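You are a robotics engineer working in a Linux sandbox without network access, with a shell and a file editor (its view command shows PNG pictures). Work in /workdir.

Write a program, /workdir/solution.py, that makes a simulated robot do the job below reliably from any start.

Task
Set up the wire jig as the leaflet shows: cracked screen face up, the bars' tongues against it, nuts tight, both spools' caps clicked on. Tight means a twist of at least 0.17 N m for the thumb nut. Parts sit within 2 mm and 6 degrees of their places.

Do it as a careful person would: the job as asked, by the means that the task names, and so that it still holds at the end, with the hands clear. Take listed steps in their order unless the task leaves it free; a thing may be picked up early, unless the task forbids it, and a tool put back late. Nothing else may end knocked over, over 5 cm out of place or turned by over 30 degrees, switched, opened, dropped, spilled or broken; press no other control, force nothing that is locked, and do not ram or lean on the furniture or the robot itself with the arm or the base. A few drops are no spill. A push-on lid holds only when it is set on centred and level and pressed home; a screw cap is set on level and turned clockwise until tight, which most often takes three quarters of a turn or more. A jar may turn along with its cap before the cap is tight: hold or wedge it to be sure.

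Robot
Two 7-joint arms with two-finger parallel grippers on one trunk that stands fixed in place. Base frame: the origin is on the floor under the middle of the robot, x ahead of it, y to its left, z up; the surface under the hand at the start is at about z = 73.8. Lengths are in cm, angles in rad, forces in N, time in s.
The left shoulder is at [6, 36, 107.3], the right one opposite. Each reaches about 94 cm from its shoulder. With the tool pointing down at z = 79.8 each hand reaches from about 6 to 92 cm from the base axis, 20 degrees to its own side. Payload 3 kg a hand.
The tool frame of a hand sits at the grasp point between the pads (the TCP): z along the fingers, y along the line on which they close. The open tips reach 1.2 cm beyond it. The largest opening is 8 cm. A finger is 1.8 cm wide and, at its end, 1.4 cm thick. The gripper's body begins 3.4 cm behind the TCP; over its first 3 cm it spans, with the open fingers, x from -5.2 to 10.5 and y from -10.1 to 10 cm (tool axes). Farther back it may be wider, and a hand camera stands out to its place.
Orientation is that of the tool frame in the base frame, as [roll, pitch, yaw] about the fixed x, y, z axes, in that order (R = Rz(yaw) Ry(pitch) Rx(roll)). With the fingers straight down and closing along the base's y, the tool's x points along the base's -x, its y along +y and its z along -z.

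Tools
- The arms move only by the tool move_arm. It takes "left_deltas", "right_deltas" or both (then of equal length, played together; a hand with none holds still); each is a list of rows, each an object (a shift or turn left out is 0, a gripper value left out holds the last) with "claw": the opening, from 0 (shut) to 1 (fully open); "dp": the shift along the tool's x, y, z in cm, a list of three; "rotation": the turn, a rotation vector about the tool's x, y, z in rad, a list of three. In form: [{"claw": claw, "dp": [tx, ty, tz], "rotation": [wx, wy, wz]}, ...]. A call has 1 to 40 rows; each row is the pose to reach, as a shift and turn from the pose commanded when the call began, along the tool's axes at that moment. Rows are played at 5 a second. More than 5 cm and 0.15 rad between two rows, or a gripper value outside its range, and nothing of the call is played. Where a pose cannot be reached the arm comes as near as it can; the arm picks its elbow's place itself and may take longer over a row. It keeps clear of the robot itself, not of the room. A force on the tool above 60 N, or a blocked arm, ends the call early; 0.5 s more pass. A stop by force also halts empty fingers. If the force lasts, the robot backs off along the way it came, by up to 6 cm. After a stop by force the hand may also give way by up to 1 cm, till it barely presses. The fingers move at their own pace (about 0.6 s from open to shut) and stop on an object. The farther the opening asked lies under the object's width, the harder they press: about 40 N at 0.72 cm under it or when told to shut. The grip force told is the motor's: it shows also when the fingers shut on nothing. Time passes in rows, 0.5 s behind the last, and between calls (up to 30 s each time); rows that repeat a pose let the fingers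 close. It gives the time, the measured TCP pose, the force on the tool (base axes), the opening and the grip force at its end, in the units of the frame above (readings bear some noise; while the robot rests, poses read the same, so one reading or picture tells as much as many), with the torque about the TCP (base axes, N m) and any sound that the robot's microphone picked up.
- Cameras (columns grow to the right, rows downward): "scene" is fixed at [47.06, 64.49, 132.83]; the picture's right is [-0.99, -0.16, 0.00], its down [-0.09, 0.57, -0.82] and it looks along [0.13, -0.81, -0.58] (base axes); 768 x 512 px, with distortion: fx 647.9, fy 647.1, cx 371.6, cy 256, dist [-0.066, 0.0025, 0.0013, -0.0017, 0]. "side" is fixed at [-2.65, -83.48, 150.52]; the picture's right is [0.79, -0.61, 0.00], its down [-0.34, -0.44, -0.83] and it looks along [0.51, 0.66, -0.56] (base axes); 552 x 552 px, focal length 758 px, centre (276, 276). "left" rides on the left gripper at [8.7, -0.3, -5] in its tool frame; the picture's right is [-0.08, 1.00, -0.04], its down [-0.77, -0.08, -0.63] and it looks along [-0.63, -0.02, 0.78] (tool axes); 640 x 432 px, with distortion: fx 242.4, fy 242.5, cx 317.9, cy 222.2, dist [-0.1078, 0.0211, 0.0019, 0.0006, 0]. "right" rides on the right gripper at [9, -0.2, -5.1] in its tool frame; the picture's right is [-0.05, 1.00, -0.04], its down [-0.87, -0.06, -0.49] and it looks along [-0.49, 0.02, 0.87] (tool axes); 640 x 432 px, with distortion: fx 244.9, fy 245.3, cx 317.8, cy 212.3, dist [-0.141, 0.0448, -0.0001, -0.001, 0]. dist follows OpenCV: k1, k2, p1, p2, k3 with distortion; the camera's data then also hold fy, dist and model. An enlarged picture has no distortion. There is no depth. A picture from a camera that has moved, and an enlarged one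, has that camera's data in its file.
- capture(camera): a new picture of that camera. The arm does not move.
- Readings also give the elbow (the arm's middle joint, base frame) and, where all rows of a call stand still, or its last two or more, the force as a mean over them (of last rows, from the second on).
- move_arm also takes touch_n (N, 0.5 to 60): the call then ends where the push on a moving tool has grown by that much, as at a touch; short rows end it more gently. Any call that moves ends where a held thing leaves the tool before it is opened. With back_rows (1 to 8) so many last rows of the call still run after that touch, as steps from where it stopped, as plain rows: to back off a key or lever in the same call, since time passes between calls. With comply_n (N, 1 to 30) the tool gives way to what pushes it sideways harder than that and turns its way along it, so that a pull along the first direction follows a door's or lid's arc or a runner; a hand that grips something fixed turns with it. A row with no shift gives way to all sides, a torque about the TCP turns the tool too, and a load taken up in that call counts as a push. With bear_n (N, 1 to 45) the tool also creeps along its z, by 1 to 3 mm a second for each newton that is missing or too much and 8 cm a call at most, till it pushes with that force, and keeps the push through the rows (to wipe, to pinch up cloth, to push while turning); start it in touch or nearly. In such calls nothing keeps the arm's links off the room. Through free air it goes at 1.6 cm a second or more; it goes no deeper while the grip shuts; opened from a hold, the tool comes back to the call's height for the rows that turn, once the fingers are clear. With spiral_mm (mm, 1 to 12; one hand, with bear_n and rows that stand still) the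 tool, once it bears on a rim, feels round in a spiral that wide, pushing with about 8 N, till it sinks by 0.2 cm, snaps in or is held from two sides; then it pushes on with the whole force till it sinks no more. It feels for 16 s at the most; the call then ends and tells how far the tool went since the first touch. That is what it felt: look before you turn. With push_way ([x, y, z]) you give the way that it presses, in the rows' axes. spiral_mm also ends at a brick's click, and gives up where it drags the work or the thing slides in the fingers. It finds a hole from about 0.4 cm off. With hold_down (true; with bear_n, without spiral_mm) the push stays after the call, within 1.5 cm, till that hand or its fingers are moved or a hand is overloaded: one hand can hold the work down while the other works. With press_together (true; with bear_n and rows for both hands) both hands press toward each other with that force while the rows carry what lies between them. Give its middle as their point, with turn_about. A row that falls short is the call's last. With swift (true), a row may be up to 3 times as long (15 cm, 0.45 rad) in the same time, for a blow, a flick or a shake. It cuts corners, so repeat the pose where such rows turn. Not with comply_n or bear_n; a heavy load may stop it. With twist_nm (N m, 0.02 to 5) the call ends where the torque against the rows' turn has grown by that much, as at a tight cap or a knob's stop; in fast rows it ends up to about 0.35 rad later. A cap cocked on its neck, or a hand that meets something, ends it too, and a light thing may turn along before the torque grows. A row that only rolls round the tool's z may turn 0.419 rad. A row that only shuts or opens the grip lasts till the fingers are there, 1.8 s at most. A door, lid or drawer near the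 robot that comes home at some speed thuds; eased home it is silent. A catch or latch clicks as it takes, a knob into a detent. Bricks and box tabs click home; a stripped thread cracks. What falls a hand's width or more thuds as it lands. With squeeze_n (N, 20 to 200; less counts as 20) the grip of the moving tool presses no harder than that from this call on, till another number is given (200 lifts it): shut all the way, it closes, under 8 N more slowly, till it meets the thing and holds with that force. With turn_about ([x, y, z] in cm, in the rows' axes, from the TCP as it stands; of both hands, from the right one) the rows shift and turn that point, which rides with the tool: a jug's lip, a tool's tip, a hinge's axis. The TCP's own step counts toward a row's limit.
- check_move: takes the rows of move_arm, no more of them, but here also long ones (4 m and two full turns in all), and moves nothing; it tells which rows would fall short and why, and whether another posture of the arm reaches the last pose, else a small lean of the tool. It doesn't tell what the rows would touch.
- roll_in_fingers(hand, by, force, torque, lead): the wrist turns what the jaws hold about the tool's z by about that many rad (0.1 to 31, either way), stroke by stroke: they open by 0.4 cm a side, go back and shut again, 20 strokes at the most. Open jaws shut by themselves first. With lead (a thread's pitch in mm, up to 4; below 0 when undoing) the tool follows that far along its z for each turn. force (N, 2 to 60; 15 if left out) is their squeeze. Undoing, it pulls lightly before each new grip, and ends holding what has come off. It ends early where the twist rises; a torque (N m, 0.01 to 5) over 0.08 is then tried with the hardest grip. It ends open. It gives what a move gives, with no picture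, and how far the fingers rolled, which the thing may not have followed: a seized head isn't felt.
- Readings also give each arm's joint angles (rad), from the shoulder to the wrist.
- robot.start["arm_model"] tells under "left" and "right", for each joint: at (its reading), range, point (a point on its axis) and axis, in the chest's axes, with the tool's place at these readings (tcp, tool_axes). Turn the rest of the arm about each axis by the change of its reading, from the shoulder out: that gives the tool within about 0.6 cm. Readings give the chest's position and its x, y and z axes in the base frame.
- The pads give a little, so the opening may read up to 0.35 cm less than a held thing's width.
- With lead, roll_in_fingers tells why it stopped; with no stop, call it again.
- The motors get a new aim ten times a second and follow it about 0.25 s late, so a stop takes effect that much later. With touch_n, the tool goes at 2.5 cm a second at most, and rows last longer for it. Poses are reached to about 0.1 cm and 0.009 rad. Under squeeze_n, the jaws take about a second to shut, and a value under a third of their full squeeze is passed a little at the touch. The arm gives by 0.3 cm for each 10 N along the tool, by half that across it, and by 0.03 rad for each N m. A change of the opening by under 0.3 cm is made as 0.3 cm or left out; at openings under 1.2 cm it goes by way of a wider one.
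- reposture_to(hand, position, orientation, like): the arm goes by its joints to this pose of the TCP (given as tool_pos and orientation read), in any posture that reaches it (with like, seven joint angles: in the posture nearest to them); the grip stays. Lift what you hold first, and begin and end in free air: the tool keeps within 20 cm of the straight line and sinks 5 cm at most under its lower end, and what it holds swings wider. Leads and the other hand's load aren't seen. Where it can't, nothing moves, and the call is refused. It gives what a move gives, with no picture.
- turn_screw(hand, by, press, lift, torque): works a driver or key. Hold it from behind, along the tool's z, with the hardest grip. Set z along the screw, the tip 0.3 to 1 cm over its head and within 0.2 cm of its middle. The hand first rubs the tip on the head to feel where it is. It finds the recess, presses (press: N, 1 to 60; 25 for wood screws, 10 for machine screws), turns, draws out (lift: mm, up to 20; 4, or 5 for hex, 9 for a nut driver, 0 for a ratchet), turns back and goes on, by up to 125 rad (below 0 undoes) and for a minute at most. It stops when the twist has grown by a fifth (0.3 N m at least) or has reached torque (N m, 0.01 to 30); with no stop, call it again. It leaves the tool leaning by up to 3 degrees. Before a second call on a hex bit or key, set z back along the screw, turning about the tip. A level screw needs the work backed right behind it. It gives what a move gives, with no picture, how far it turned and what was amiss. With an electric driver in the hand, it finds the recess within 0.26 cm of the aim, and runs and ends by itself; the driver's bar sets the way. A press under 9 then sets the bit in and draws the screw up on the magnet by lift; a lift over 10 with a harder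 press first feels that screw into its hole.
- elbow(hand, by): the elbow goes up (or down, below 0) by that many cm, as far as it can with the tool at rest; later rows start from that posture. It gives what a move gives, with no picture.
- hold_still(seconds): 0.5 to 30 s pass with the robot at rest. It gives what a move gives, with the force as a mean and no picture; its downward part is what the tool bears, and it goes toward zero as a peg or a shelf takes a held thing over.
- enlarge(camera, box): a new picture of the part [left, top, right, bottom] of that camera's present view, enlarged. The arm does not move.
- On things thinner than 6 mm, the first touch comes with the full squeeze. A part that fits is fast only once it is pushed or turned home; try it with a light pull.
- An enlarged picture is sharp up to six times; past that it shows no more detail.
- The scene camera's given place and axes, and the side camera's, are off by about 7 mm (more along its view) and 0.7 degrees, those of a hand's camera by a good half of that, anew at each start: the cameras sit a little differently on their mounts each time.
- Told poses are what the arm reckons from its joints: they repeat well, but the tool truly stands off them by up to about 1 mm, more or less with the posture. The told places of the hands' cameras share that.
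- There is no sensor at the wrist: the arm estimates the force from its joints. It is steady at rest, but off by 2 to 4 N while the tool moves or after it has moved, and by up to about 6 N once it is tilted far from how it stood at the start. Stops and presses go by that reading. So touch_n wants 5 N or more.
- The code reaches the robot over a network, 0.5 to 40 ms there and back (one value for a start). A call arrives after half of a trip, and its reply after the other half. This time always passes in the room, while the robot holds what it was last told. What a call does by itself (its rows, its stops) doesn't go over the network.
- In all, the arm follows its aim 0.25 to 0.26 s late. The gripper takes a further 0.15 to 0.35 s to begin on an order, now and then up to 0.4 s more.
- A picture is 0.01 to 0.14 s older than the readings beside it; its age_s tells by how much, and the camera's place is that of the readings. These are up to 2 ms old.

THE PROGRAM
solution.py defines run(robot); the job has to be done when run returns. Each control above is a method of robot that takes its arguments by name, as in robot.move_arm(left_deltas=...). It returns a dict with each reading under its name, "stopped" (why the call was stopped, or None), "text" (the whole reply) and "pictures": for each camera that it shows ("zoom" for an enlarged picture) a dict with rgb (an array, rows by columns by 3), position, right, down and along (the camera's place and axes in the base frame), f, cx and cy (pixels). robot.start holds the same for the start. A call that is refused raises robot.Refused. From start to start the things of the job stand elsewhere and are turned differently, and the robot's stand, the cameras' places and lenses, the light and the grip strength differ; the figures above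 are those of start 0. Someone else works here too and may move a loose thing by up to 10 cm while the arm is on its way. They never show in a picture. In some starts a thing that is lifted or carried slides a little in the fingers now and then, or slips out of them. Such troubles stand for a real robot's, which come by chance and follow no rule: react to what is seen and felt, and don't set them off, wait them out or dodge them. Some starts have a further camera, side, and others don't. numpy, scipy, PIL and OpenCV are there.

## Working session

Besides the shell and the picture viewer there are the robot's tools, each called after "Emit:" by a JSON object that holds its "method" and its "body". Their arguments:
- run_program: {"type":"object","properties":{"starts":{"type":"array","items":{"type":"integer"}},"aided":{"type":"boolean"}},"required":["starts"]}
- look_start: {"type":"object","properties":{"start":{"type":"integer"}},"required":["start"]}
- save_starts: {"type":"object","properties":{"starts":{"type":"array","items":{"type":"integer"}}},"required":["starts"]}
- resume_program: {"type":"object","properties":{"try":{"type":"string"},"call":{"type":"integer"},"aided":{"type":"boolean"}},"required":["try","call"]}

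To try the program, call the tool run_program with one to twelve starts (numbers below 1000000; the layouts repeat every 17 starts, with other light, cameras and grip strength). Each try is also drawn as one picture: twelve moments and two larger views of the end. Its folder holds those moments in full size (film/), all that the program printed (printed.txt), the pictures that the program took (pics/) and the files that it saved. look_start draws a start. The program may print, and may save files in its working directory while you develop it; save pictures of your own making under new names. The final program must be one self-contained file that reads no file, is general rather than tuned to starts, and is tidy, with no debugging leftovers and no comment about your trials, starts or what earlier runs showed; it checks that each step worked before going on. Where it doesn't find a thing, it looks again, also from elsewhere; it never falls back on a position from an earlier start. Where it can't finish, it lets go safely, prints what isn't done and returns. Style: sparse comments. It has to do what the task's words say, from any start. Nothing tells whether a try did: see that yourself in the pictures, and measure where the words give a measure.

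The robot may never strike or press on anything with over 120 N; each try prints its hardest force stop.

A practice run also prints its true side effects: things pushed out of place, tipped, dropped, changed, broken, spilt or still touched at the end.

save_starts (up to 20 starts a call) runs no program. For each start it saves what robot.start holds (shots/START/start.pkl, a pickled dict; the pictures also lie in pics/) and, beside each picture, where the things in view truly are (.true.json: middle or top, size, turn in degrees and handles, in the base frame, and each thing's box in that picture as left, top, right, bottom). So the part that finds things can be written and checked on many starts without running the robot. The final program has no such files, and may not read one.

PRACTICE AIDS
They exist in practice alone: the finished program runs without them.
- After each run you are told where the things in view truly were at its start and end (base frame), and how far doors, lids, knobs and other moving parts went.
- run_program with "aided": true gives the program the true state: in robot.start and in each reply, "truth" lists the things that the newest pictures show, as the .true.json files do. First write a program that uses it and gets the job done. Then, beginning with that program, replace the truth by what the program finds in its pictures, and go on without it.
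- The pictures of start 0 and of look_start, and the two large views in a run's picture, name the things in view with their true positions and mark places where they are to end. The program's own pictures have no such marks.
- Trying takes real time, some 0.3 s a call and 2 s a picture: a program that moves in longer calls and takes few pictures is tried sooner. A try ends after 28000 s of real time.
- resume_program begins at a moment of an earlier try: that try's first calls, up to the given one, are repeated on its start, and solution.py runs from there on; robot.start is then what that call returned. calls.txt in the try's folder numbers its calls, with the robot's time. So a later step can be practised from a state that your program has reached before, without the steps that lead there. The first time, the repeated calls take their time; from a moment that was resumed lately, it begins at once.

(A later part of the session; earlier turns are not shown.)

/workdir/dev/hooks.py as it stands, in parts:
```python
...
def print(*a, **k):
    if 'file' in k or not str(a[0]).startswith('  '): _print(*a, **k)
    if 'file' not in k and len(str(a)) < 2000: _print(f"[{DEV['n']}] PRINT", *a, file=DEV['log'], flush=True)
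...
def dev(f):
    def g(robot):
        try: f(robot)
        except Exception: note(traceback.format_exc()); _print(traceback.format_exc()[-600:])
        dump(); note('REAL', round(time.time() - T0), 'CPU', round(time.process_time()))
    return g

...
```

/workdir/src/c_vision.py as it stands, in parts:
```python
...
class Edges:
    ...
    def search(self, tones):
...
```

View /workdir/tmp/a.png

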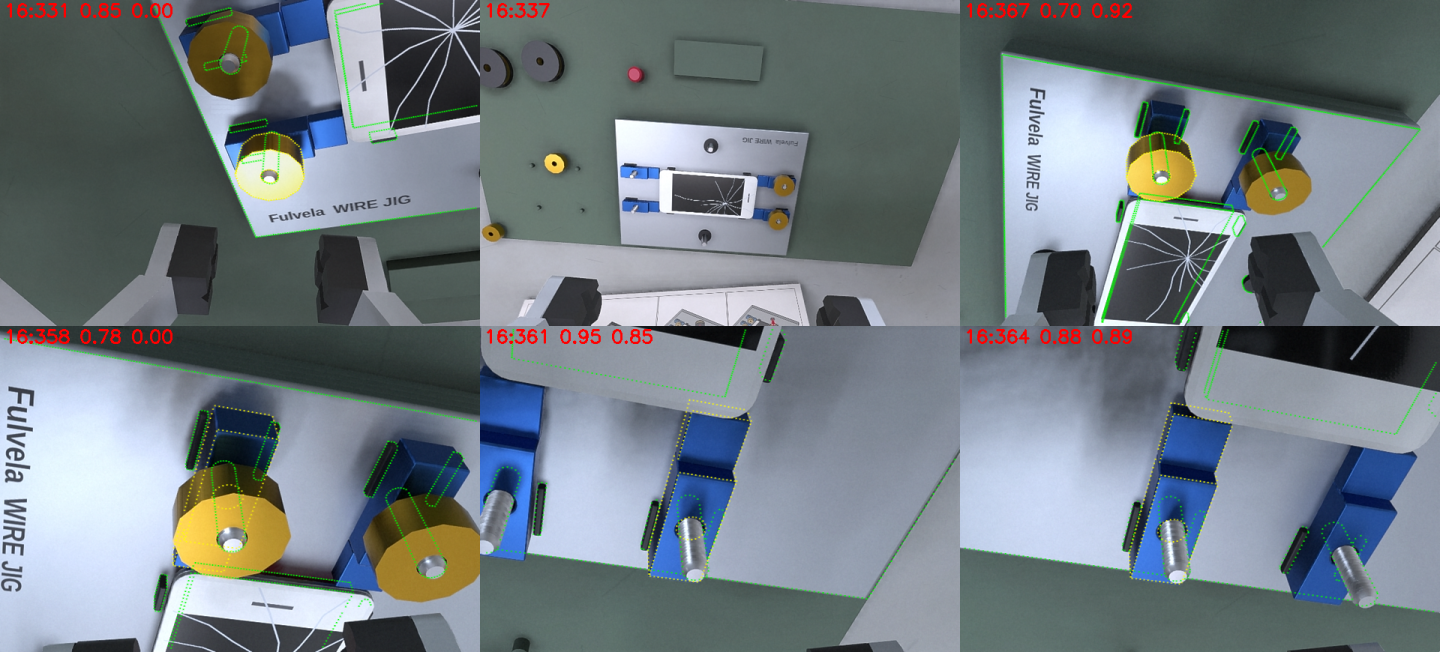

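```bash
cd /workdir && cat > tools/strokes.py <<'E'
import re,glob,sys
for d in sorted(glob.glob(f'/workdir/runs/{sys.argv[1]}*')):
    out=[];cur=None;T=0;G=0;k=0
    for l in open(d+'/dev.txt'):
        m=re.search(r' T (\S+) g (\S+) (\S+)',l)
        if 'tighten/spin' in l and 'twist_nm' in l:
            if cur is None: cur=[]; out.append(cur); k=0
            G=m[3]; s=re.search(r'stopped in row (\d+)',l); k+=1
            if k<=int(sys.argv[2]): cur.append((' S' if 'torque' in l else ' X')+s[1] if s else '.')
        elif 'twist_held/spin' in l: T=float(m[1])
        elif 'twist_held/set_gap' in l and k<=int(sys.argv[2]): cur.append(f'({(T-float(m[1]))*100:.0f})')
        elif 'sits' in l:
            if cur: cur.append(' z='+l.split('[')[2].split(']')[0].split()[2])
            cur=None
    print(d[14:],'grip',G)
    for c in out[:4]: print('   ',''.join(c))
E
python tools/strokes.py 027 17
```

```text
027_start1 grip 47.3
    ........ S13(18) S3(27)(8) S3(4) S3(64)(20) S4(37)(6) S4(25)(-14) S3(27)(15) S3(22) S4(37)(10) z=0.041
     S4(30)(-1) S4(44)(-10) S4(47)(5) S3(-3) S3(24)(-4) S3(17) S4(34)(6) S4(27)(-3) S3(36)(11) S3(48)(13) S4(28)(-6) S3(37)(9) S3(-9) S3(26)(4) S3(26)(-5) S6(39)(16) S3(26)(10) z=0.042
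     S3(32)(9) S3(37)(5) S3(44)(-4) S3(26)(-4) S3(31)(3) S3(25)(-17) S3(11) S3(34)(2) S3(33)(6) S3(30)(7) S3(34)(-3) S3(34)(-8) S3(31)(-6) S3(22) S3(41)(7) S2(26)(15) S3(31)(1) z=0.042
     S3(37)(8) S3(30)(0) S3(44)(1) S3(41)(-8) S4(29)(0) S4(31)(-5) S3(47)(8) S3(39)(17) S3(-7) S3(41)(7) S3(35)(7) S3(-3) S3(27)(6) S3(-9) S3(28)(-3) S3(39)(0) S3(-4) z=0.043
027_start10 grip 36.3
    ......... S12(55)(40) z=0.005
    .. S4(2) S4(3)....... S7(59)(37) z=0.031
    ......... S10(27)(42) z=-0.001
    .... S12(3).... S13(45)(66) z=0.007
027_start11 grip 41.1
    ...... S10(18) S3(45)(44) z=0.015
    .. S4(0).... S9(29)(43) z=0.024
    ...... S12(15) S4(30)(29) z=0.039
    ...... S11(50)(37) z=0.02
027_start12 grip 34.2
    ........ S5(49)(49) z=0.015
    ... S4(0)..... S4(42)(39) z=0.02
    ........ S5(24)(40) z=0.012
    ...... S5(1). S13(41)(38) z=0.016
027_start13 grip 44.1
    ....... S10(6) S4(41)(41) z=0.011
    . S12(0)..... S12(15) S3(49)(35) z=0.011
    ....... S10(-5) S4(43)(54) z=0.017
    ... S7(-1).... S6(47)(27) z=0.007
027_start14 grip 31.7
    ......... S4(32)(7) S3(18) S3(21) S4(18) S3(13) S3(14) S4(14) S3(23)(-1) z=0.056
     S3(21) S4(10) S4(15) S4(15) S4(15) S4(12) S3(19) S4(16) S4(13) S4(10) S3(28)(-9).. S3(16) S4(8) S3(14) S4(7) z=0.052
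     S3(23)(-6) S4(10) S3(21) S4(17) S3(21) S4(12) S3(18) S3(17) S4(14) S4(13) S3(17) S4(18) S3(21) S4(7) S3(22) S4(12) S3(16) z=0.054
     S4(22) S4(13) S8(26)(4) S3(17) S4(13) S4(17) S3(23)(-2) S4(25)(-10) S3(19) S4(10) S3(19) S4(16) S3(20) S4(14) S4(23)(-15) S4(15) S3(17) z=0.05
027_start15 grip 47.6
    ....... S9(19) S4(58)(35) z=0.012
    .... S3(-1)... S9(21) S3(21) S3(58)(32) z=0.003
    ....... S10(19) S4(44)(38) z=0.025
    ....... S10(36)(-2) S4(49)(22) S3(25)(-3) S4(38)(16) S3(35)(13) S3(47)(17) S3(34)(10) S3(36)(19) S3(48)(21) S3(38)(17) z=0.047
027_start16 grip 37.8
    ........ S13(52)(10) S3(41)(48) z=-0.013
    ........ S13(24)(11) S4(56)(31) z=0.026
027_start4 grip 31.6
    ..... S13(-1).. S11(1) S9(22)(11) S4(27)(5) S3(25)(8) S3(27)(7) S3(28)(13) S3(28)(26) z=0.037
    ......... S8(27)(9) S3(7) S3(27)(5) S3(30)(16) S3(26)(9) S2(27)(11) S3(27)(10) S3(4) z=0.053
     S3(24)(10) S3(21) S3(27)(17) S3(23)(8) S3(24)(5) S3(11) S3(29)(23) z=0.015
    ......... S7(34)(32) z=0.01
027_start5 grip 36.1
    . S13(2)..... S4(-1).. S11(-2) S4(11) S3(26)(1) S3(25)(3) S3(26)(1) S3(30)(-2) S3(27)(9) z=0.055
     S3(13) S3(24)(0) S3(12) S3(24)(0). S3(27)(5) S5(12) S7(13) S3(22) S4(11) S3(28)(6) S3(27)(3) S4(16) S3(22) S4(24)(-2) S5(8) S3(21) z=0.047
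     S4(15) S4(12) S4(2). S3(21) S3(21) S4(13). S4(23)(-1) S4(21) S3(17) S4(20) S3(2) S3(25)(6) S5(29)(-2) S3(-4) S4(20) z=0.055
     S3(17) S3(25)(11) S3(22)(-1) S3(14) S3(27)(1). S4(23)(3) S3(22) S3(13) S4(22) S3(23)(-6) S5(14) S3(29)(5) S3(22) S4(19) S3(29)(-1) S3(23)(2) z=0.047
027_start6 grip 38.1
    ......... S11(11) S4(33)(12) S3(22) S4(23)(-3) S3(29)(7) S4(11) S3(30)(-14) S3(31)(6) z=0.051
     S4(9) S13(2) S3(30)(10) S4(17) S3(19) S4(9) S3(11) S3(26)(6) S3(22) S4(21) S3(19) S3(24)(5) S3(16) S3(22) S3(-24) S4(11) S3(23)(2) z=0.055
     S4(23)(7) S3(3) S3(19) S3(18) S4(25)(-12) S4(21) S3(16) S3(25)(-2) S3(23)(-5) S3(18) S3(36)(14) S3(26)(-8). S4(8) S3(23)(-9) S4(25)(3) S3(25)(6) z=0.057
     S4(30)(1) S4(22) S4(14) S4(23)(-6) S3(9) S3(14) S3(25)(0) S3(21) S4(22) S3(27)(0) S5(27)(3) S4(24)(-3) S4(20) S3(24)(-5) S4(19) S4(30)(-17) S3(25)(-25) z=0.053
027_start8 grip 39.1
    ...... S13(46)(17) S3(28)(56) z=0.03
    ..... S13(5) S12(55)(55) z=0.029
    ...... S5(-1) S9(49)(14) S3(44)(63) z=0.001
    ...... S13(14) S4(45)(78) z=0.027
```

```bash
cd /workdir && wc -l src/* && cat src/g_job.py
```

```text
  163 src/a_geom.py
  120 src/b_models.py
  247 src/c_vision.py
  211 src/d_arm.py
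  229 src/e_scene.py
  172 src/f_plan.py
  408 src/g_job.py
 1550 total


# ---------------------------------------------------------------- the job

TABLE_HEIGHT = 74.0
VIEWS = ((135, 0, 24), (45, -20, 38), (45, 5, 15), (-45, -20, 20), (-135, 10, 26))
MAX_DRAW = 4.0
STROKE, NUT_SQUEEZE, NUT_STOP, NUT_TIGHT = 270 * DEG, 50, 0.28, 0.22
CAP_FORCE = 48


class Job:
    def __init__(self, robot):
        readings = dict(robot.start)
        self.arms = [Arm(robot, readings, hand) for hand in ("left", "right")]
        self.viewpoints = cycle([(0, 0), (4, 5), (-4, -4), (-3, 11)])
        self.arm, self.bench, self.planner, self.held = self.arms[0], None, None, None

    # ---- getting about

    def use(self, arm):
        for other in self.arms:
            if other is not arm:
                other.park()
        self.arm = arm

    def travel(self, arm, goal, gap=None):
        self.use(arm)
        arm.move(*self.planner.way(arm, goal), gap=gap)

    def hover(self, seat):
        plan = self.planner.to_touch(seat)
        self.travel(plan.arm, shifted(plan.target, 2 * UP), seat.kind.width + 2)
        return plan.arm

    # ---- finding the plate

    def seek_plate(self, arm, height):
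        for x, y in ((58, 5), (58, 22), (58, -10), (48, 10), (66, 14)):
            arm.move(arm.within_reach(pose([x, arm.side * y, 108], tool_axes(0, 0.25))), gap=FULL_GAP)
            area = flat([x + 12, arm.side * y, height], -np.pi / 2)
            plate = find_plate(arm.look(patch(area, 35, 25)), SOLIDS["plate"], area, 1.2)
            if plate is not None:
                return flat([*plate[:2, 3], height], yaw_of(plate))
        raise Trouble("the jig plate is not to be seen")

    def sight_plate(self, arm):
        """Shots of the plate from several sides, its pose in each, and its height by touch."""
        self.use(arm)
        plate = self.seek_plate(arm, TABLE_HEIGHT + MAT_THICK + PLATE_THICK)
        middle, shots, places = plate[:3, 3], [], []
        for roll, pitch, distance in VIEWS:
            axes = tool_axes(arm.easy_yaw(middle) + arm.side * roll * DEG, pitch * DEG)
            view = pose(middle - axes @ (distance * unit(np.array([-0.35, 0, 1])) + arm.mount[:3, 3]), axes)
            above = pose([*view[:2, 3], max(view[2, 3], arm.aim[2, 3])], axes)
            arm.play(arm.path([arm.within_reach(T) for T in (above, view)]), FULL_GAP)
            shot = arm.look(patch(plate, 12.5, 9))
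            place = find_plate(shot, SOLIDS["plate"], plate, 1.2)
            if place is not None:
                shots.append(shot)
                places.append(place)
        if len(shots) < 3:
            raise Trouble("the jig plate was seen too seldom")
        plate = calibrate(shots, places, middle[2])[1]
        spot = arm.within_reach(pose(apply(plate, [-5 * arm.side, -6, 0]), tool_axes(yaw_of(plate) + np.pi / 2)), 0.5)
        arm.move(shifted(spot, 9 * UP), shifted(spot, 3.5 * UP), gap=0)
        if arm.feel(shifted(spot, -1.5 * UP), 6) < 0.2:
            raise Trouble("the jig plate was not felt")
        height = arm.tool[2, 3] - TIP
        arm.move(shifted(spot, 9 * UP))
        return shots, places, height

    def get_bearings(self):
        """Calibrates both hand cameras on the plate."""
        sightings = [persist(lambda: self.sight_plate(arm), lambda: arm.rise(100), 3) for arm in self.arms]
        scale, plates = np.mean([calibrate(*sighting)[2] for sighting in sightings]), []
        for arm, (shots, places, height) in zip(self.arms, sightings):
            arm.camera_error, plate, _ = calibrate(shots, places, height, scale)
            arm.white = white_of(shots, places)
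            plates.append(plate)
            arm.offset = (plates[0] - plate)[:3, 3].clip(-0.25, 0.25)
            arm.aim = shifted(arm.aim, arm.offset)
        self.bench = Bench(plates[0], scale)
        self.planner = Planner(self.bench, self.arms)

    def overlook(self, arm, x, y):
        axes = tool_axes(yaw_of(self.bench.mat) + np.pi / 2, 0.26)
        view = pose(apply(self.bench.mat, [x, y, 36]) - axes @ arm.mount[:3, 3], axes)
        self.travel(arm, arm.within_reach(view), FULL_GAP)

    def refind_plate(self):
        bench = self.bench
        for x, y in ((0, -12), (-8, -20), (8, -6)):
            self.overlook(self.arm, x, y)
            shot = self.arm.look(patch(bench.plate, 23, 19))
            plate = find_plate(shot, bench.solids["plate"], bench.plate, 0.1, bench.things(*bench.loose)[1:])
            if plate is not None:
                bench.plate = levelled(plate)
            with suppress(Trouble):
                return bench.locate_plate(self.arm.look(patch(bench.plate, 13, 10)))
        raise Trouble("the jig plate is not to be seen")

    # ---- finding the parts

    def survey(self):
        """Finds the loose parts; each survey looks from somewhat other places than the last."""
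        bench, views = self.bench, []
        dx, dy = next(self.viewpoints)
        first, second = sorted(self.arms, key=lambda arm: arm is not self.arm)
        for arm, x in ((first, -22 * first.side), (first, 0), (second, -22 * second.side)):
            self.overlook(arm, x + dx, dy - 16)
            for y in (-15, 3):
                area = bench.mat @ pose([x, y, 0])
                views.append((arm.look(patch(area, 17, 12)), area, (16, 11)))
        bench.scan(views)
        for part in [part for part in bench.loose if part.score < SURE]:
            if len(bench.loose_ones(part.kind)) < bench.wanted(part.kind):
                self.inspect(part)

    def inspect(self, part):
        """Looks for a doubtful part from nearer by, and forgets it if it is not there."""
        plan = self.planner.to_view(part)
        if plan.cost < 12:
            self.travel(plan.arm, plan.target, FULL_GAP)
        if plan.cost >= 12 or not self.view_part(part, 4):
            self.bench.loose.remove(part)

    def view_part(self, part, doubt):
        seen = self.bench.examine(self.arm.look(self.bench.corners(part.kind, part.pose, doubt)), part, doubt)
        part.pose, part.score = seen.pose, seen.score
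        return seen.score >= SURE

    def view_seat(self, seat):
        """Renews the plate's pose, and that of the held part in the hand, from one picture."""
        bench, held, in_view = self.bench, self.held, []
        points = bench.corners(seat.kind, bench.place_of(seat), max(1, 4 - seat.kind.radius))
        if held:
            points = np.vstack([points, bench.corners(held.kind, self.arm.tool @ held.pose, 0.8)])
        shot = self.arm.look(points)
        if held:
            in_view = [bench.measure_held(shot, held)]
            held.pose = inv(shot.tool) @ in_view[0].pose
        bench.locate_plate(shot, in_view)
        return shot

    def sits(self, seat, proud):
        """Looks whether the seat's part is in place; one that is askew there counts as loose again."""
        bench = self.bench
        part = bench.measure_seated(self.view_seat(seat), seat)
        seat.filled = bench.is_seated(part, seat)
        seat.done &= seat.filled
        if seat.filled or part.score >= SURE:
            bench.loose = [p for p in bench.loose if not bench.same(p, part)] + [part] * (not seat.filled)
        return seat.filled and (part.pose - bench.place_of(seat))[2, 3] < proud + 0.16

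    def look_over(self):
        """Checks the seat in hand and the parts that nothing holds in place."""
        bench = self.bench
        for seat in [s for s in bench.seats if s.done and not bench.is_held_down(s)] + bench.to_do()[:1]:
            self.hover(seat)
            self.sits(seat, seat.kind.proud)

    # ---- handling

    def approach(self, plan):
        """Goes over the part and tells whether it lies as the plan expects."""
        part, expected = plan.part, plan.part.pose
        self.travel(plan.arm, shifted(expected @ plan.grip.pose, 3.5 * UP), plan.grip.width + 3)
        if slope_of(expected) < TUMBLED and not self.view_part(part, 1.8):
            self.planner.failed.append((plan.arm, expected @ plan.grip.pose))
            self.inspect(part)
            return False
        return norm((part.pose - expected)[:3, 3]) < 0.4 and norm(rotvec(inv(expected) @ part.pose)) < 0.15

    def pick(self, plan):
        arm, part, grip = plan.arm, plan.part, plan.grip
        goal = part.pose @ grip.pose
        self.planner.failed.append((arm, goal))
        arm.straddle(goal, grip.width + FINGER_ROOM)
        arm.set_gap(0, squeeze_n=part.kind.squeeze)
        if not -0.45 - grip.play < arm.gap - grip.width < 0.25:
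            raise Trouble(f"the {part.kind.name} is not between the fingers")
        self.planner.failed.pop()
        self.held = Part(part.kind, inv(arm.tool) @ part.pose)
        self.held.pose[1, 3] = inv(grip.pose)[1, 3]
        self.bench.loose.remove(part)

    def let_go(self):
        self.arm.set_gap(self.arm.gap + FINGER_ROOM)
        self.held = None
        self.arm.rise(self.arm.aim[2, 3] + 3.5)

    def lay_down(self, target):
        arm, goal = self.arm, target @ inv(self.held.pose)
        self.travel(arm, shifted(goal, 2 * UP))
        arm.feel(shifted(goal, -0.2 * UP), 6, 0.3)
        part = Part(self.held.kind, target)
        self.let_go()
        self.bench.loose.append(part)
        if slope_of(target) > 10 * DEG:
            self.inspect(part)
        return part

    def fetch(self, seat):
        """Picks up a part for the seat, first setting it upright or in a handier place if need be."""
        bench, planner, laid = self.bench, self.planner, None
        for _ in range(10):
            parts = bench.loose_ones(seat.kind)
            parts = [part for part in parts if part is laid or part.middle[2] > bench.level] or parts
            if not parts:
                raise Trouble(f"no loose {seat.kind.name} is to be seen")
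            direct = cheapest(planner.to_seat(part, seat) for part in parts)
            detour = cheapest(planner.by_way_of_mat(part, seat) for part in parts if direct.cost > 4)
            plan = direct if direct.cost < detour.cost + 2 else detour
            if plan.cost == np.inf:
                break
            if self.approach(plan):
                self.pick(plan)
                if plan is direct:
                    return plan.target
                laid = self.lay_down(plan.target)
            elif plan.part not in bench.loose:
                raise Trouble(f"the {seat.kind.name} is no longer where it lay")
        raise Trouble(f"no {seat.kind.name} can be gripped")

    def insert(self, seat, target):
        """Lines the held part up over its seat, lowers it until it rests there and lets go."""
        arm, bench, kind = self.arm, self.bench, seat.kind
        in_plate = inv(bench.plate) @ target

        def tool_at(height, back=0.0):
            return bench.plate @ in_plate @ pose([-back, 0, height]) @ inv(self.held.pose)

        def height():
            return arm.miss(tool_at(0))[2]

        self.travel(arm, tool_at(seat.lead_in + 1))
        self.view_seat(seat)
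        for back in np.array([0.1, 0.15, 0.2]) * (kind is BAR):
            arm.move(tool_at(seat.lead_in + 0.4), step=1.5)
            self.view_seat(seat)
            arm.move(tool_at(seat.lead_in + 0.2))
            if kind is not SCREEN and arm.feel(tool_at(seat.lead_in - 0.6), 6) > 0.25:
                arm.spiral()
            if kind.proud + 0.1 < height() < seat.lead_in - 0.3 or kind is SCREEN:
                arm.feel(tool_at(0.75 * kind.proud - 0.3, back), 8, via=[tool_at(height() - 0.1, back)])
            if height() < min(kind.proud + 0.4, 1.0):
                if kind in (SCREEN, BAR):
                    self.bed_in(bench.plate @ in_plate, tool_at(0), 0.1 * (kind is BAR))
                seat.filled = True
                return self.let_go()
        raise Trouble(f"the {kind.name} does not go down onto its seat")

    def bed_in(self, place, tool, inward):
        """Shakes the part down between its guides and slides it inward."""
        steps = [(0, aside, -0.25) for aside in (0.1, 0.1, -0.1, -0.1, 0)] + [(inward, 0, -0.1)]
        self.arm.play([shifted(tool, place[:3, :3] @ step) for step in steps])

    def draw_plate_near(self):
        """Slides the plate a little by its near spindle if a stud is at the limit of reach."""
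        bench = self.bench
        studs = [pose(bench.place_of(seat)[:3, 3] + 1.6 * UP, DOWN) for seat in bench.seats if seat.kind is BAR]
        slack = min(max(arm.slack(stud) for arm in self.arms) for stud in studs)
        distance = min(3 - slack, MAX_DRAW + (inv(bench.mat) @ bench.plate)[1, 3])
        if slack > 1.5 or distance < 0.5:
            return
        grip = bench.plate @ pose([0, -SPINDLE_Y * bench.scale, 0.8 + TIP], tool_axes(np.pi / 2))
        arm = max(self.arms, key=lambda arm: arm.slack(grip))
        self.travel(arm, shifted(grip, 3 * UP), 2.5)
        arm.straddle(grip, 2.5)
        arm.set_gap(0, squeeze_n=40)
        arm.play(arm.path([shifted(grip, -distance * bench.plate[:3, 1])], 0.3))
        self.let_go()
        self.refind_plate()

    # ---- fastening

    def tighten(self, seat):
        """Runs the nut down in long strokes until it twice holds against a firm twist."""
        bench, arm = self.bench, self.hover(seat)
        nut = bench.measure_seated(self.view_seat(seat), seat).pose
        facet, opening = NUT.flats * DEG, bench.scale * NUT.width + 0.55
        yaw = wrap(yaw_of(nut), yaw_and_lean(arm.aim)[0], facet)
        lifted = np.r_[nut[:2, 3], bench.place_of(seat)[2, 3] + 0.6 + TIP]
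        # Bearing down on the nut keeps the plate from turning along.
        pressed = lifted - 0.3 * UP

        def grip_at(wrist):
            arm.spin(lifted, -facet * round((wrist - arm.wrist) / facet))
            arm.set_gap(0, squeeze_n=NUT_SQUEEZE)

        def twist_held():
            grip_at(max(0, arm.wrist))
            arm.spin(pressed, facet / 2, pace=0.07)
            loaded = arm.twist
            arm.set_gap(opening)
            return loaded - arm.twist

        arm.straddle(pose(lifted, tool_axes(yaw)), opening)
        for _ in range(24):
            grip_at(STROKE / 2)
            free = arm.spin(pressed, STROKE, twist_nm=NUT_STOP)
            arm.set_gap(opening)
            if not free and twist_held() > NUT_TIGHT and twist_held() > NUT_TIGHT:
                return arm.rise(lifted[2] + 3.5)
        raise Trouble("the nut does not get tight")

    def press_home(self, seat):
        """Presses the cap down with shut fingers, giving way sideways, until it clicks."""
        if self.clicked():
            return
        plan = self.planner.to_touch(seat)
        arm = plan.arm
        self.travel(arm, shifted(plan.target, UP), 0)
        arm.set_gap(0)
        rest = arm.force
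        arm.feel(shifted(plan.target, -UP), 6)
        for _ in range(20):
            push = arm.force - rest
            if self.clicked() or push[2] > CAP_FORCE or not arm.play([shifted(arm.aim, [*(0.01 * push[:2]), -0.25])]):
                break
        arm.move(shifted(plan.target, 2 * UP), step=1)
        arm.set_gap(CAP.width + 2)
        if not self.clicked():
            raise Trouble("the cap did not click")

    def clicked(self):
        return any(word in arm.sounds for arm in self.arms for word in ("snap", "click"))

    # ---- the steps

    def fit_part(self, seat):
        kind = seat.kind
        for arm in self.arms:
            arm.straighten()
        if not seat.filled:
            if kind in (BAR, NUT):
                self.draw_plate_near()
            target = self.fetch(seat)
            for arm in self.arms:
                arm.sounds = ""
            self.insert(seat, target)
            if not self.sits(seat, kind.proud):
                raise Trouble(f"the {kind.name} does not sit right")
        if kind.proud:
            (self.tighten if kind is NUT else self.press_home)(seat)
            if not self.sits(seat, 0):
                raise Trouble(f"the {kind.name} is not fully down")
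        seat.done = True

    def advance(self):
        for seat in self.bench.to_do()[:1]:
            self.fit_part(seat)
        if not self.bench.to_do():
            self.look_over()

    def free_hand(self):
        """Gets the working hand clear, laying down what it still holds."""
        arm = self.arm
        arm.call("hold_still", seconds=1)
        if not (self.held and arm.grips_something):
            return self.let_go()
        arm.rise(self.bench.mat[2, 3] + STUFF_HEIGHT + 3)
        self.lay_down(self.planner.to_put_away(arm, self.held))

    def take_stock(self):
        self.free_hand()
        self.arm.straighten()
        self.refind_plate()
        self.survey()
        self.look_over()

    def work(self):
        self.get_bearings()
        persist(self.survey, self.free_hand, 3)
        for _ in range(2 * len(self.bench.seats)):
            if self.bench.to_do():
                persist(self.advance, self.take_stock, 10)

    def withdraw(self):
        with suppress(Trouble):
            if self.arm.grips_something:
                self.free_hand()
        for arm in self.arms:
            with suppress(Trouble):
                arm.park()

    def undone(self):
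        return [seat.label for seat in (self.bench.to_do() if self.bench else seats_in_order(1))]


def persist(step, recover, attempts):
    for attempt in range(attempts):
        try:
            if attempt:
                recover()
            return step()
        except Trouble as trouble:
            print(f"Trouble: {trouble}")
    raise Trouble("no attempts are left")


def run(robot):
    job = Job(robot)
    with suppress(Trouble):
        job.work()
    job.withdraw()
    print("Not done: " + ", ".join(job.undone()) if job.undone() else "The wire jig is set up.")
```

```bash
cd /workdir && cat src/a_geom.py src/b_*.py
```

```text
"""Sets up the wire jig: screen, four bars, four nuts, two spools, two caps.

Lengths are in cm. A pose is a 4 x 4 matrix. Things are located by fitting the
edges of simple solid models to enlarged pictures of the hand cameras.
"""
from collections import namedtuple
from contextlib import suppress
from itertools import cycle

import cv2
import numpy as np
from scipy.ndimage import gaussian_filter1d
from scipy.spatial.transform import Rotation

UP = np.array([0.0, 0.0, 1.0])
DOWN = np.diag([-1.0, 1.0, -1.0])
DEG = np.pi / 180
norm = np.linalg.norm
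inv = np.linalg.inv


# ---------------------------------------------------------------- geometry

def rot(vector):
    return cv2.Rodrigues(np.array(vector, float))[0]


def rotvec(matrix):
    return Rotation.from_matrix(matrix[:3, :3]).as_rotvec()


def pose(position=(0, 0, 0), axes=np.eye(3)):
    T = np.eye(4)
    T[:3, :3], T[:3, 3] = axes, position
    return T


def flat(position, yaw=0.0):
    return pose(position, rot([0, 0, yaw]))


def shifted(T, shift):
    return pose(shift) @ T


def nudged(T, change):
    return pose(T[:3, 3] + change[:3], rot(change[3:6]) @ T[:3, :3])


def apply(T, points):
    return np.asarray(points, float) @ T[:3, :3].T + T[:3, 3]


def unit(v):
    return v / np.maximum(norm(v, axis=-1, keepdims=True), 1e-9)


def wrap(angle, around=0.0, period=2 * np.pi):
    return around + (angle - around + period / 2) % period - period / 2


def levelled(T):
    return flat(T[:3, 3], yaw_of(T))


def yaw_of(T):
    return np.arctan2(T[1, 0], T[0, 0])


def slope_of(T):
    return np.arccos(np.clip(T[2, 2], -1, 1))


def swing(a, b):
    """The shortest rotation vector that takes direction a to b."""
    axis = np.cross(a, b)
    return unit(axis) * np.arctan2(norm(axis), np.dot(a, b))


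def tool_axes(yaw, pitch=0.0):
    """Fingers down, turned by yaw and pitched about the line on which they close."""
    return rot([0, 0, yaw]) @ DOWN @ rot([0, pitch, 0])


def yaw_and_lean(T):
    lean = swing(-UP, T[:3, 2])
    return yaw_of(rot(-lean) @ T[:3, :3] @ DOWN), lean


class Prism:
    """An upright convex solid. tone names how it stands out; None only hides."""

    halo = 0.04

    def __init__(self, outline, low, high, tone=None, creases=False):
        outline = np.asarray(outline, float)
        n = len(outline)
        self.face, self.tone, self.creases, self.solid = outline, tone, creases, high > low
        self.corners = np.vstack([np.c_[outline, np.full(n, z)] for z in (low, high)])
        run = np.roll(outline, -1, 0) - outline
        sides = unit(np.c_[run[:, 1], -run[:, 0], np.zeros(n)])
        self.normals = np.vstack([sides, -UP, UP])
        self.offsets = np.r_[(sides[:, :2] * outline).sum(1), -low, high]

    def scaled(self, scale, shift=0.0):
        corners = self.corners * scale + shift
        return Prism(corners[:len(corners) // 2, :2], corners[0, 2], corners[-1, 2], self.tone, self.creases)

    def distance(self, points):
        return (points @ self.normals.T - self.offsets).max(1).min()

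    def edges(self, eye):
        """Rows of (corner, corner, is on the outline) for the edges that face the eye."""
        facing = self.normals @ eye > self.offsets
        side, bottom, top = facing[:-2], facing[-2], facing[-1]
        n = len(side)
        i = np.arange(n)
        j = (i + 1) % n
        if not self.solid:
            groups = [(i, j, i < n, 1)]
        else:
            groups = [(i + n, j + n, side != top, 1), (i, j, side != bottom, 1),
                      (i, i + n, side != np.roll(side, 1), 1),
                      (i + n, j + n, side & top & self.creases, 0), (i, j, side & bottom & self.creases, 0)]
        return np.vstack([np.c_[a[m], b[m], np.full(m.sum(), rim)] for a, b, m, rim in groups])

    def hides(self, points, eye, margin):
        start = points @ self.normals.T - self.offsets
        start[:, :-2] -= margin
        start[:, -2:] += 1e-3
        rate = (eye - points) @ self.normals.T
        t = -start / np.where(np.abs(rate) < 1e-9, 1e-9, rate)
        enters = np.where(rate < 0, t, 0).max(1).clip(0)
        return enters < np.where(rate >= 0, t, 1).min(1)


def lattice(xs, ys, zs):
    return np.array(np.meshgrid(xs, ys, zs)).reshape(3, -1).T


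def box(x, y, half_x, half_y):
    return [x, y] + np.array([[-1, -1], [1, -1], [1, 1], [-1, 1]]) * [half_x, half_y]


def divided(outline, pieces):
    return np.hstack(np.linspace(outline, np.roll(outline, -1, 0), pieces, endpoint=False)).reshape(-1, 2)


def patch(T, half_x, half_y):
    return apply(T, np.c_[box(0, 0, half_x, half_y), np.zeros(4)])


def disc(x, y, radius, sides=32):
    a = np.arange(sides) * 2 * np.pi / sides
    return np.c_[x + radius * np.cos(a), y + radius * np.sin(a)]


def rounded(half_x, half_y, radius):
    arc = np.linspace(np.pi, 1.5 * np.pi, 6)
    return np.vstack([c + radius * np.c_[np.cos(arc + k * np.pi / 2), np.sin(arc + k * np.pi / 2)]
                      for k, c in enumerate(box(0, 0, half_x - radius, half_y - radius))])


# ---------------------------------------------------------------- the things
# Sizes are nominal; the common scale of the kit is measured at each start.
# The plate's frame lies on its top face, x to the robot's right, y away from it.

STUD_X, STUD_Y, SPINDLE_Y = 8.932, 2.232, 6.013
PLATE_HALF, PLATE_THICK, MAT_THICK = (11.38, 8.28), 1.38, 0.56
PAD_HALF, PAD_TOP, COLLAR_TOP, STUD_TOP, SPINDLE_TOP = (5.728, 2.234), 0.37, 0.29, 2.5, 2.56
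CAP_SEAT = 1.56
MAT_MIDDLE, MAT_HALF = (0.0, -6.1), (30.0, 15.5)
RISER_Y, RISER_HALF, RISER_HEIGHT = -15.3, (4.3, 2.1), 0.72
BAR_TAIL, BAR_STEP, BAR_TIP, BAR_HALF = 1.725, 1.525, 2.845, 0.67


def plate_solids():
    solids = [Prism(divided(box(0, 0, PLATE_HALF[0] - 0.02, PLATE_HALF[1] - 0.02), 4), 0, 0, "any"),
              Prism(box(0, 0, *PLATE_HALF), -PLATE_THICK, -0.01),
              Prism(box(0, 0, *PAD_HALF), 0, PAD_TOP, "red", True)]
    for b in (-1, 1):
        solids += [Prism(disc(0, b * SPINDLE_Y, 0.87), 0, COLLAR_TOP, "dark"),
                   Prism(disc(0, b * SPINDLE_Y, 0.366, 16), COLLAR_TOP, SPINDLE_TOP - 0.1, "any")]
        for a in (-1, 1):
            solids += [Prism(box(a * 4.66, b * 2.959, 0.465, 0.089), 0, 0.505, "dark"),
                       Prism(disc(a * STUD_X, b * STUD_Y, 0.281, 16), 0, STUD_TOP - 0.1, "any")]
            solids += [Prism(box(a * 9.709, b * STUD_Y + rib, 0.751, 0.09), 0, 0.215, "dark")
                       for rib in (-0.825, 0.825)]
    return solids


def bore(radius, *heights, tone="dark"):
    return [Prism(disc(0, 0, radius, 20), z, z, tone) for z in heights]


SOLIDS = {
    "plate": plate_solids(),
    "mat": [Prism(box(*MAT_MIDDLE, *MAT_HALF), -MAT_THICK, 0), Prism(box(0, 0, 99, 99), -9, -MAT_THICK),
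            Prism(box(0, RISER_Y, *RISER_HALF), 0, RISER_HEIGHT)],
    "screen": [Prism(rounded(6.016, 2.816, 0.59), 0.26, 0.26, "any"),
               Prism(rounded(6.016, 2.816, 0.59), 0, 0.25),
               Prism(box(0, 0, 4.424, 2.457), 0.26, 0.26, "dark"),
               Prism(box(-5.172, 0, 0.066, 0.578), 0.26, 0.26, "dark")],
    "bar": [Prism(box((BAR_STEP - BAR_TAIL) / 2, 0, (BAR_STEP + BAR_TAIL) / 2, BAR_HALF), 0, 0.95, "blue", True),
            Prism(box((BAR_TIP + BAR_STEP) / 2, 0, (BAR_TIP - BAR_STEP) / 2, BAR_HALF), 0, 0.51, "blue", True),
            *bore(0.355, 0, 0.95)],
    "nut": [Prism(disc(0, 0, 1.218, 24)[1::2], 0.385, 1.36, "brass", True),
            Prism(disc(0, 0, 0.56, 20), 0, 0.385, "any", True),
            *bore(0.319, 0, 1.36)],
    "spool": [Prism(disc(0, 0, 2.04), 1.07, 1.26, "any", True),
              Prism(disc(0, 0, 2.04), 0, 0.19, "any"),
              Prism(disc(0, 0, 1.85), 0.19, 1.07),
              *bore(0.408, 0, 1.26, tone="any")],
    "cap": [Prism(disc(0, 0, 0.776), 0, 1.353, "red", True),
            Prism(disc(0, 0, 0.57), 1.353, 1.55),
            Prism(disc(0, 0, 0.583), 1.553, 1.553, "any"),
            *bore(0.39, 0)],
}

RED, BRASS, BLUE = (-35, 28), (29, 72), (185, 255)

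# waist: height at which it is gripped; bite: how far the fingertips go below that; flats: turn between grips;
# symmetry: turn that looks alike; proud: how high it may stand over its seat before it is fastened.
Kind = namedtuple("Kind", "name hues width height radius waist bite flats symmetry squeeze proud")
SCREEN = Kind("screen", None, 5.63, 0.26, 6.5, 0.13, 0.25, 180, 360, 20, 0.0)
BAR = Kind("bar", BLUE, 1.34, 0.95, 2.9, 0.475, 0.115, 180, 360, 40, 0.0)
NUT = Kind("nut", BRASS, 2.353, 1.36, 1.22, 0.85, 0.4, 30, 30, 30, 0.8)
SPOOL = Kind("spool", BRASS, 4.08, 1.26, 2.04, 0.63, 0.48, 15, 15, 30, 0.0)
CAP = Kind("cap", RED, 1.55, 1.55, 0.78, 0.75, 0.3, 15, 15, 20, 0.17)
KINDS = (SCREEN, BAR, NUT, SPOOL, CAP)
SURE, TUMBLED = 0.6, 35 * DEG


class Part:
    """score is the share of its edges that were seen; below SURE it is only a hint of where to look."""

    def __init__(self, kind, place, score=1.0):
        self.kind, self.pose, self.score = kind, place, score

    @property
    def middle(self):
        return apply(self.pose, middle_of(self.kind))

    def turned_toward(self, place):
        """The same part, in the one of its poses that look alike which is nearest to the given one."""
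        T = self.pose
        if self.kind is SPOOL and T[2, 2] < 0:
            T = T @ pose(SPOOL.height * UP, DOWN)
        T = T if slope_of(T) > 5 * DEG else levelled(T)
        options = [T @ flat((0, 0, 0), turn * DEG) for turn in range(0, 360, self.kind.symmetry)]
        return Part(self.kind, min(options, key=lambda option: norm(option - place)), self.score)


def middle_of(kind):
    return np.array([(BAR_TIP - BAR_TAIL) / 2 * (kind is BAR), 0, kind.height / 2])


def best_of(parts):
    return max(parts, key=lambda part: part.score)


class Seat:
    """Where a part belongs, in the plate's frame; lead_in is the post's length above it."""

    def __init__(self, kind, label, position, yaw, top, scale):
        self.kind, self.label = kind, f"{label} {kind.name}"
        self.pose = flat(scale * np.array(position), yaw)
        self.lead_in = scale * (top - position[2])
        self.filled = self.done = False


def seats_in_order(scale):
    studs = [(f"{row} {end}", a * STUD_X, b * STUD_Y) for end, a in (("left", -1), ("right", 1))
             for row, b in (("far", 1), ("near", -1))]
    spindles = [("far", SPINDLE_Y), ("near", -SPINDLE_Y)]
    seats = [(SCREEN, "cracked", (0, 0, PAD_TOP), 0, 0.6)]
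    seats += [(BAR, label, (x, y, 0), np.pi * (x > 0), STUD_TOP) for label, x, y in studs]
    seats += [(NUT, label, (x, y, BAR.height), 0, STUD_TOP) for label, x, y in studs]
    seats += [(SPOOL, label, (0, y, COLLAR_TOP), 0, SPINDLE_TOP) for label, y in spindles]
    seats += [(CAP, label, (0, y, CAP_SEAT), 0, SPINDLE_TOP) for label, y in spindles]
    return [Seat(*seat, scale) for seat in seats]
```

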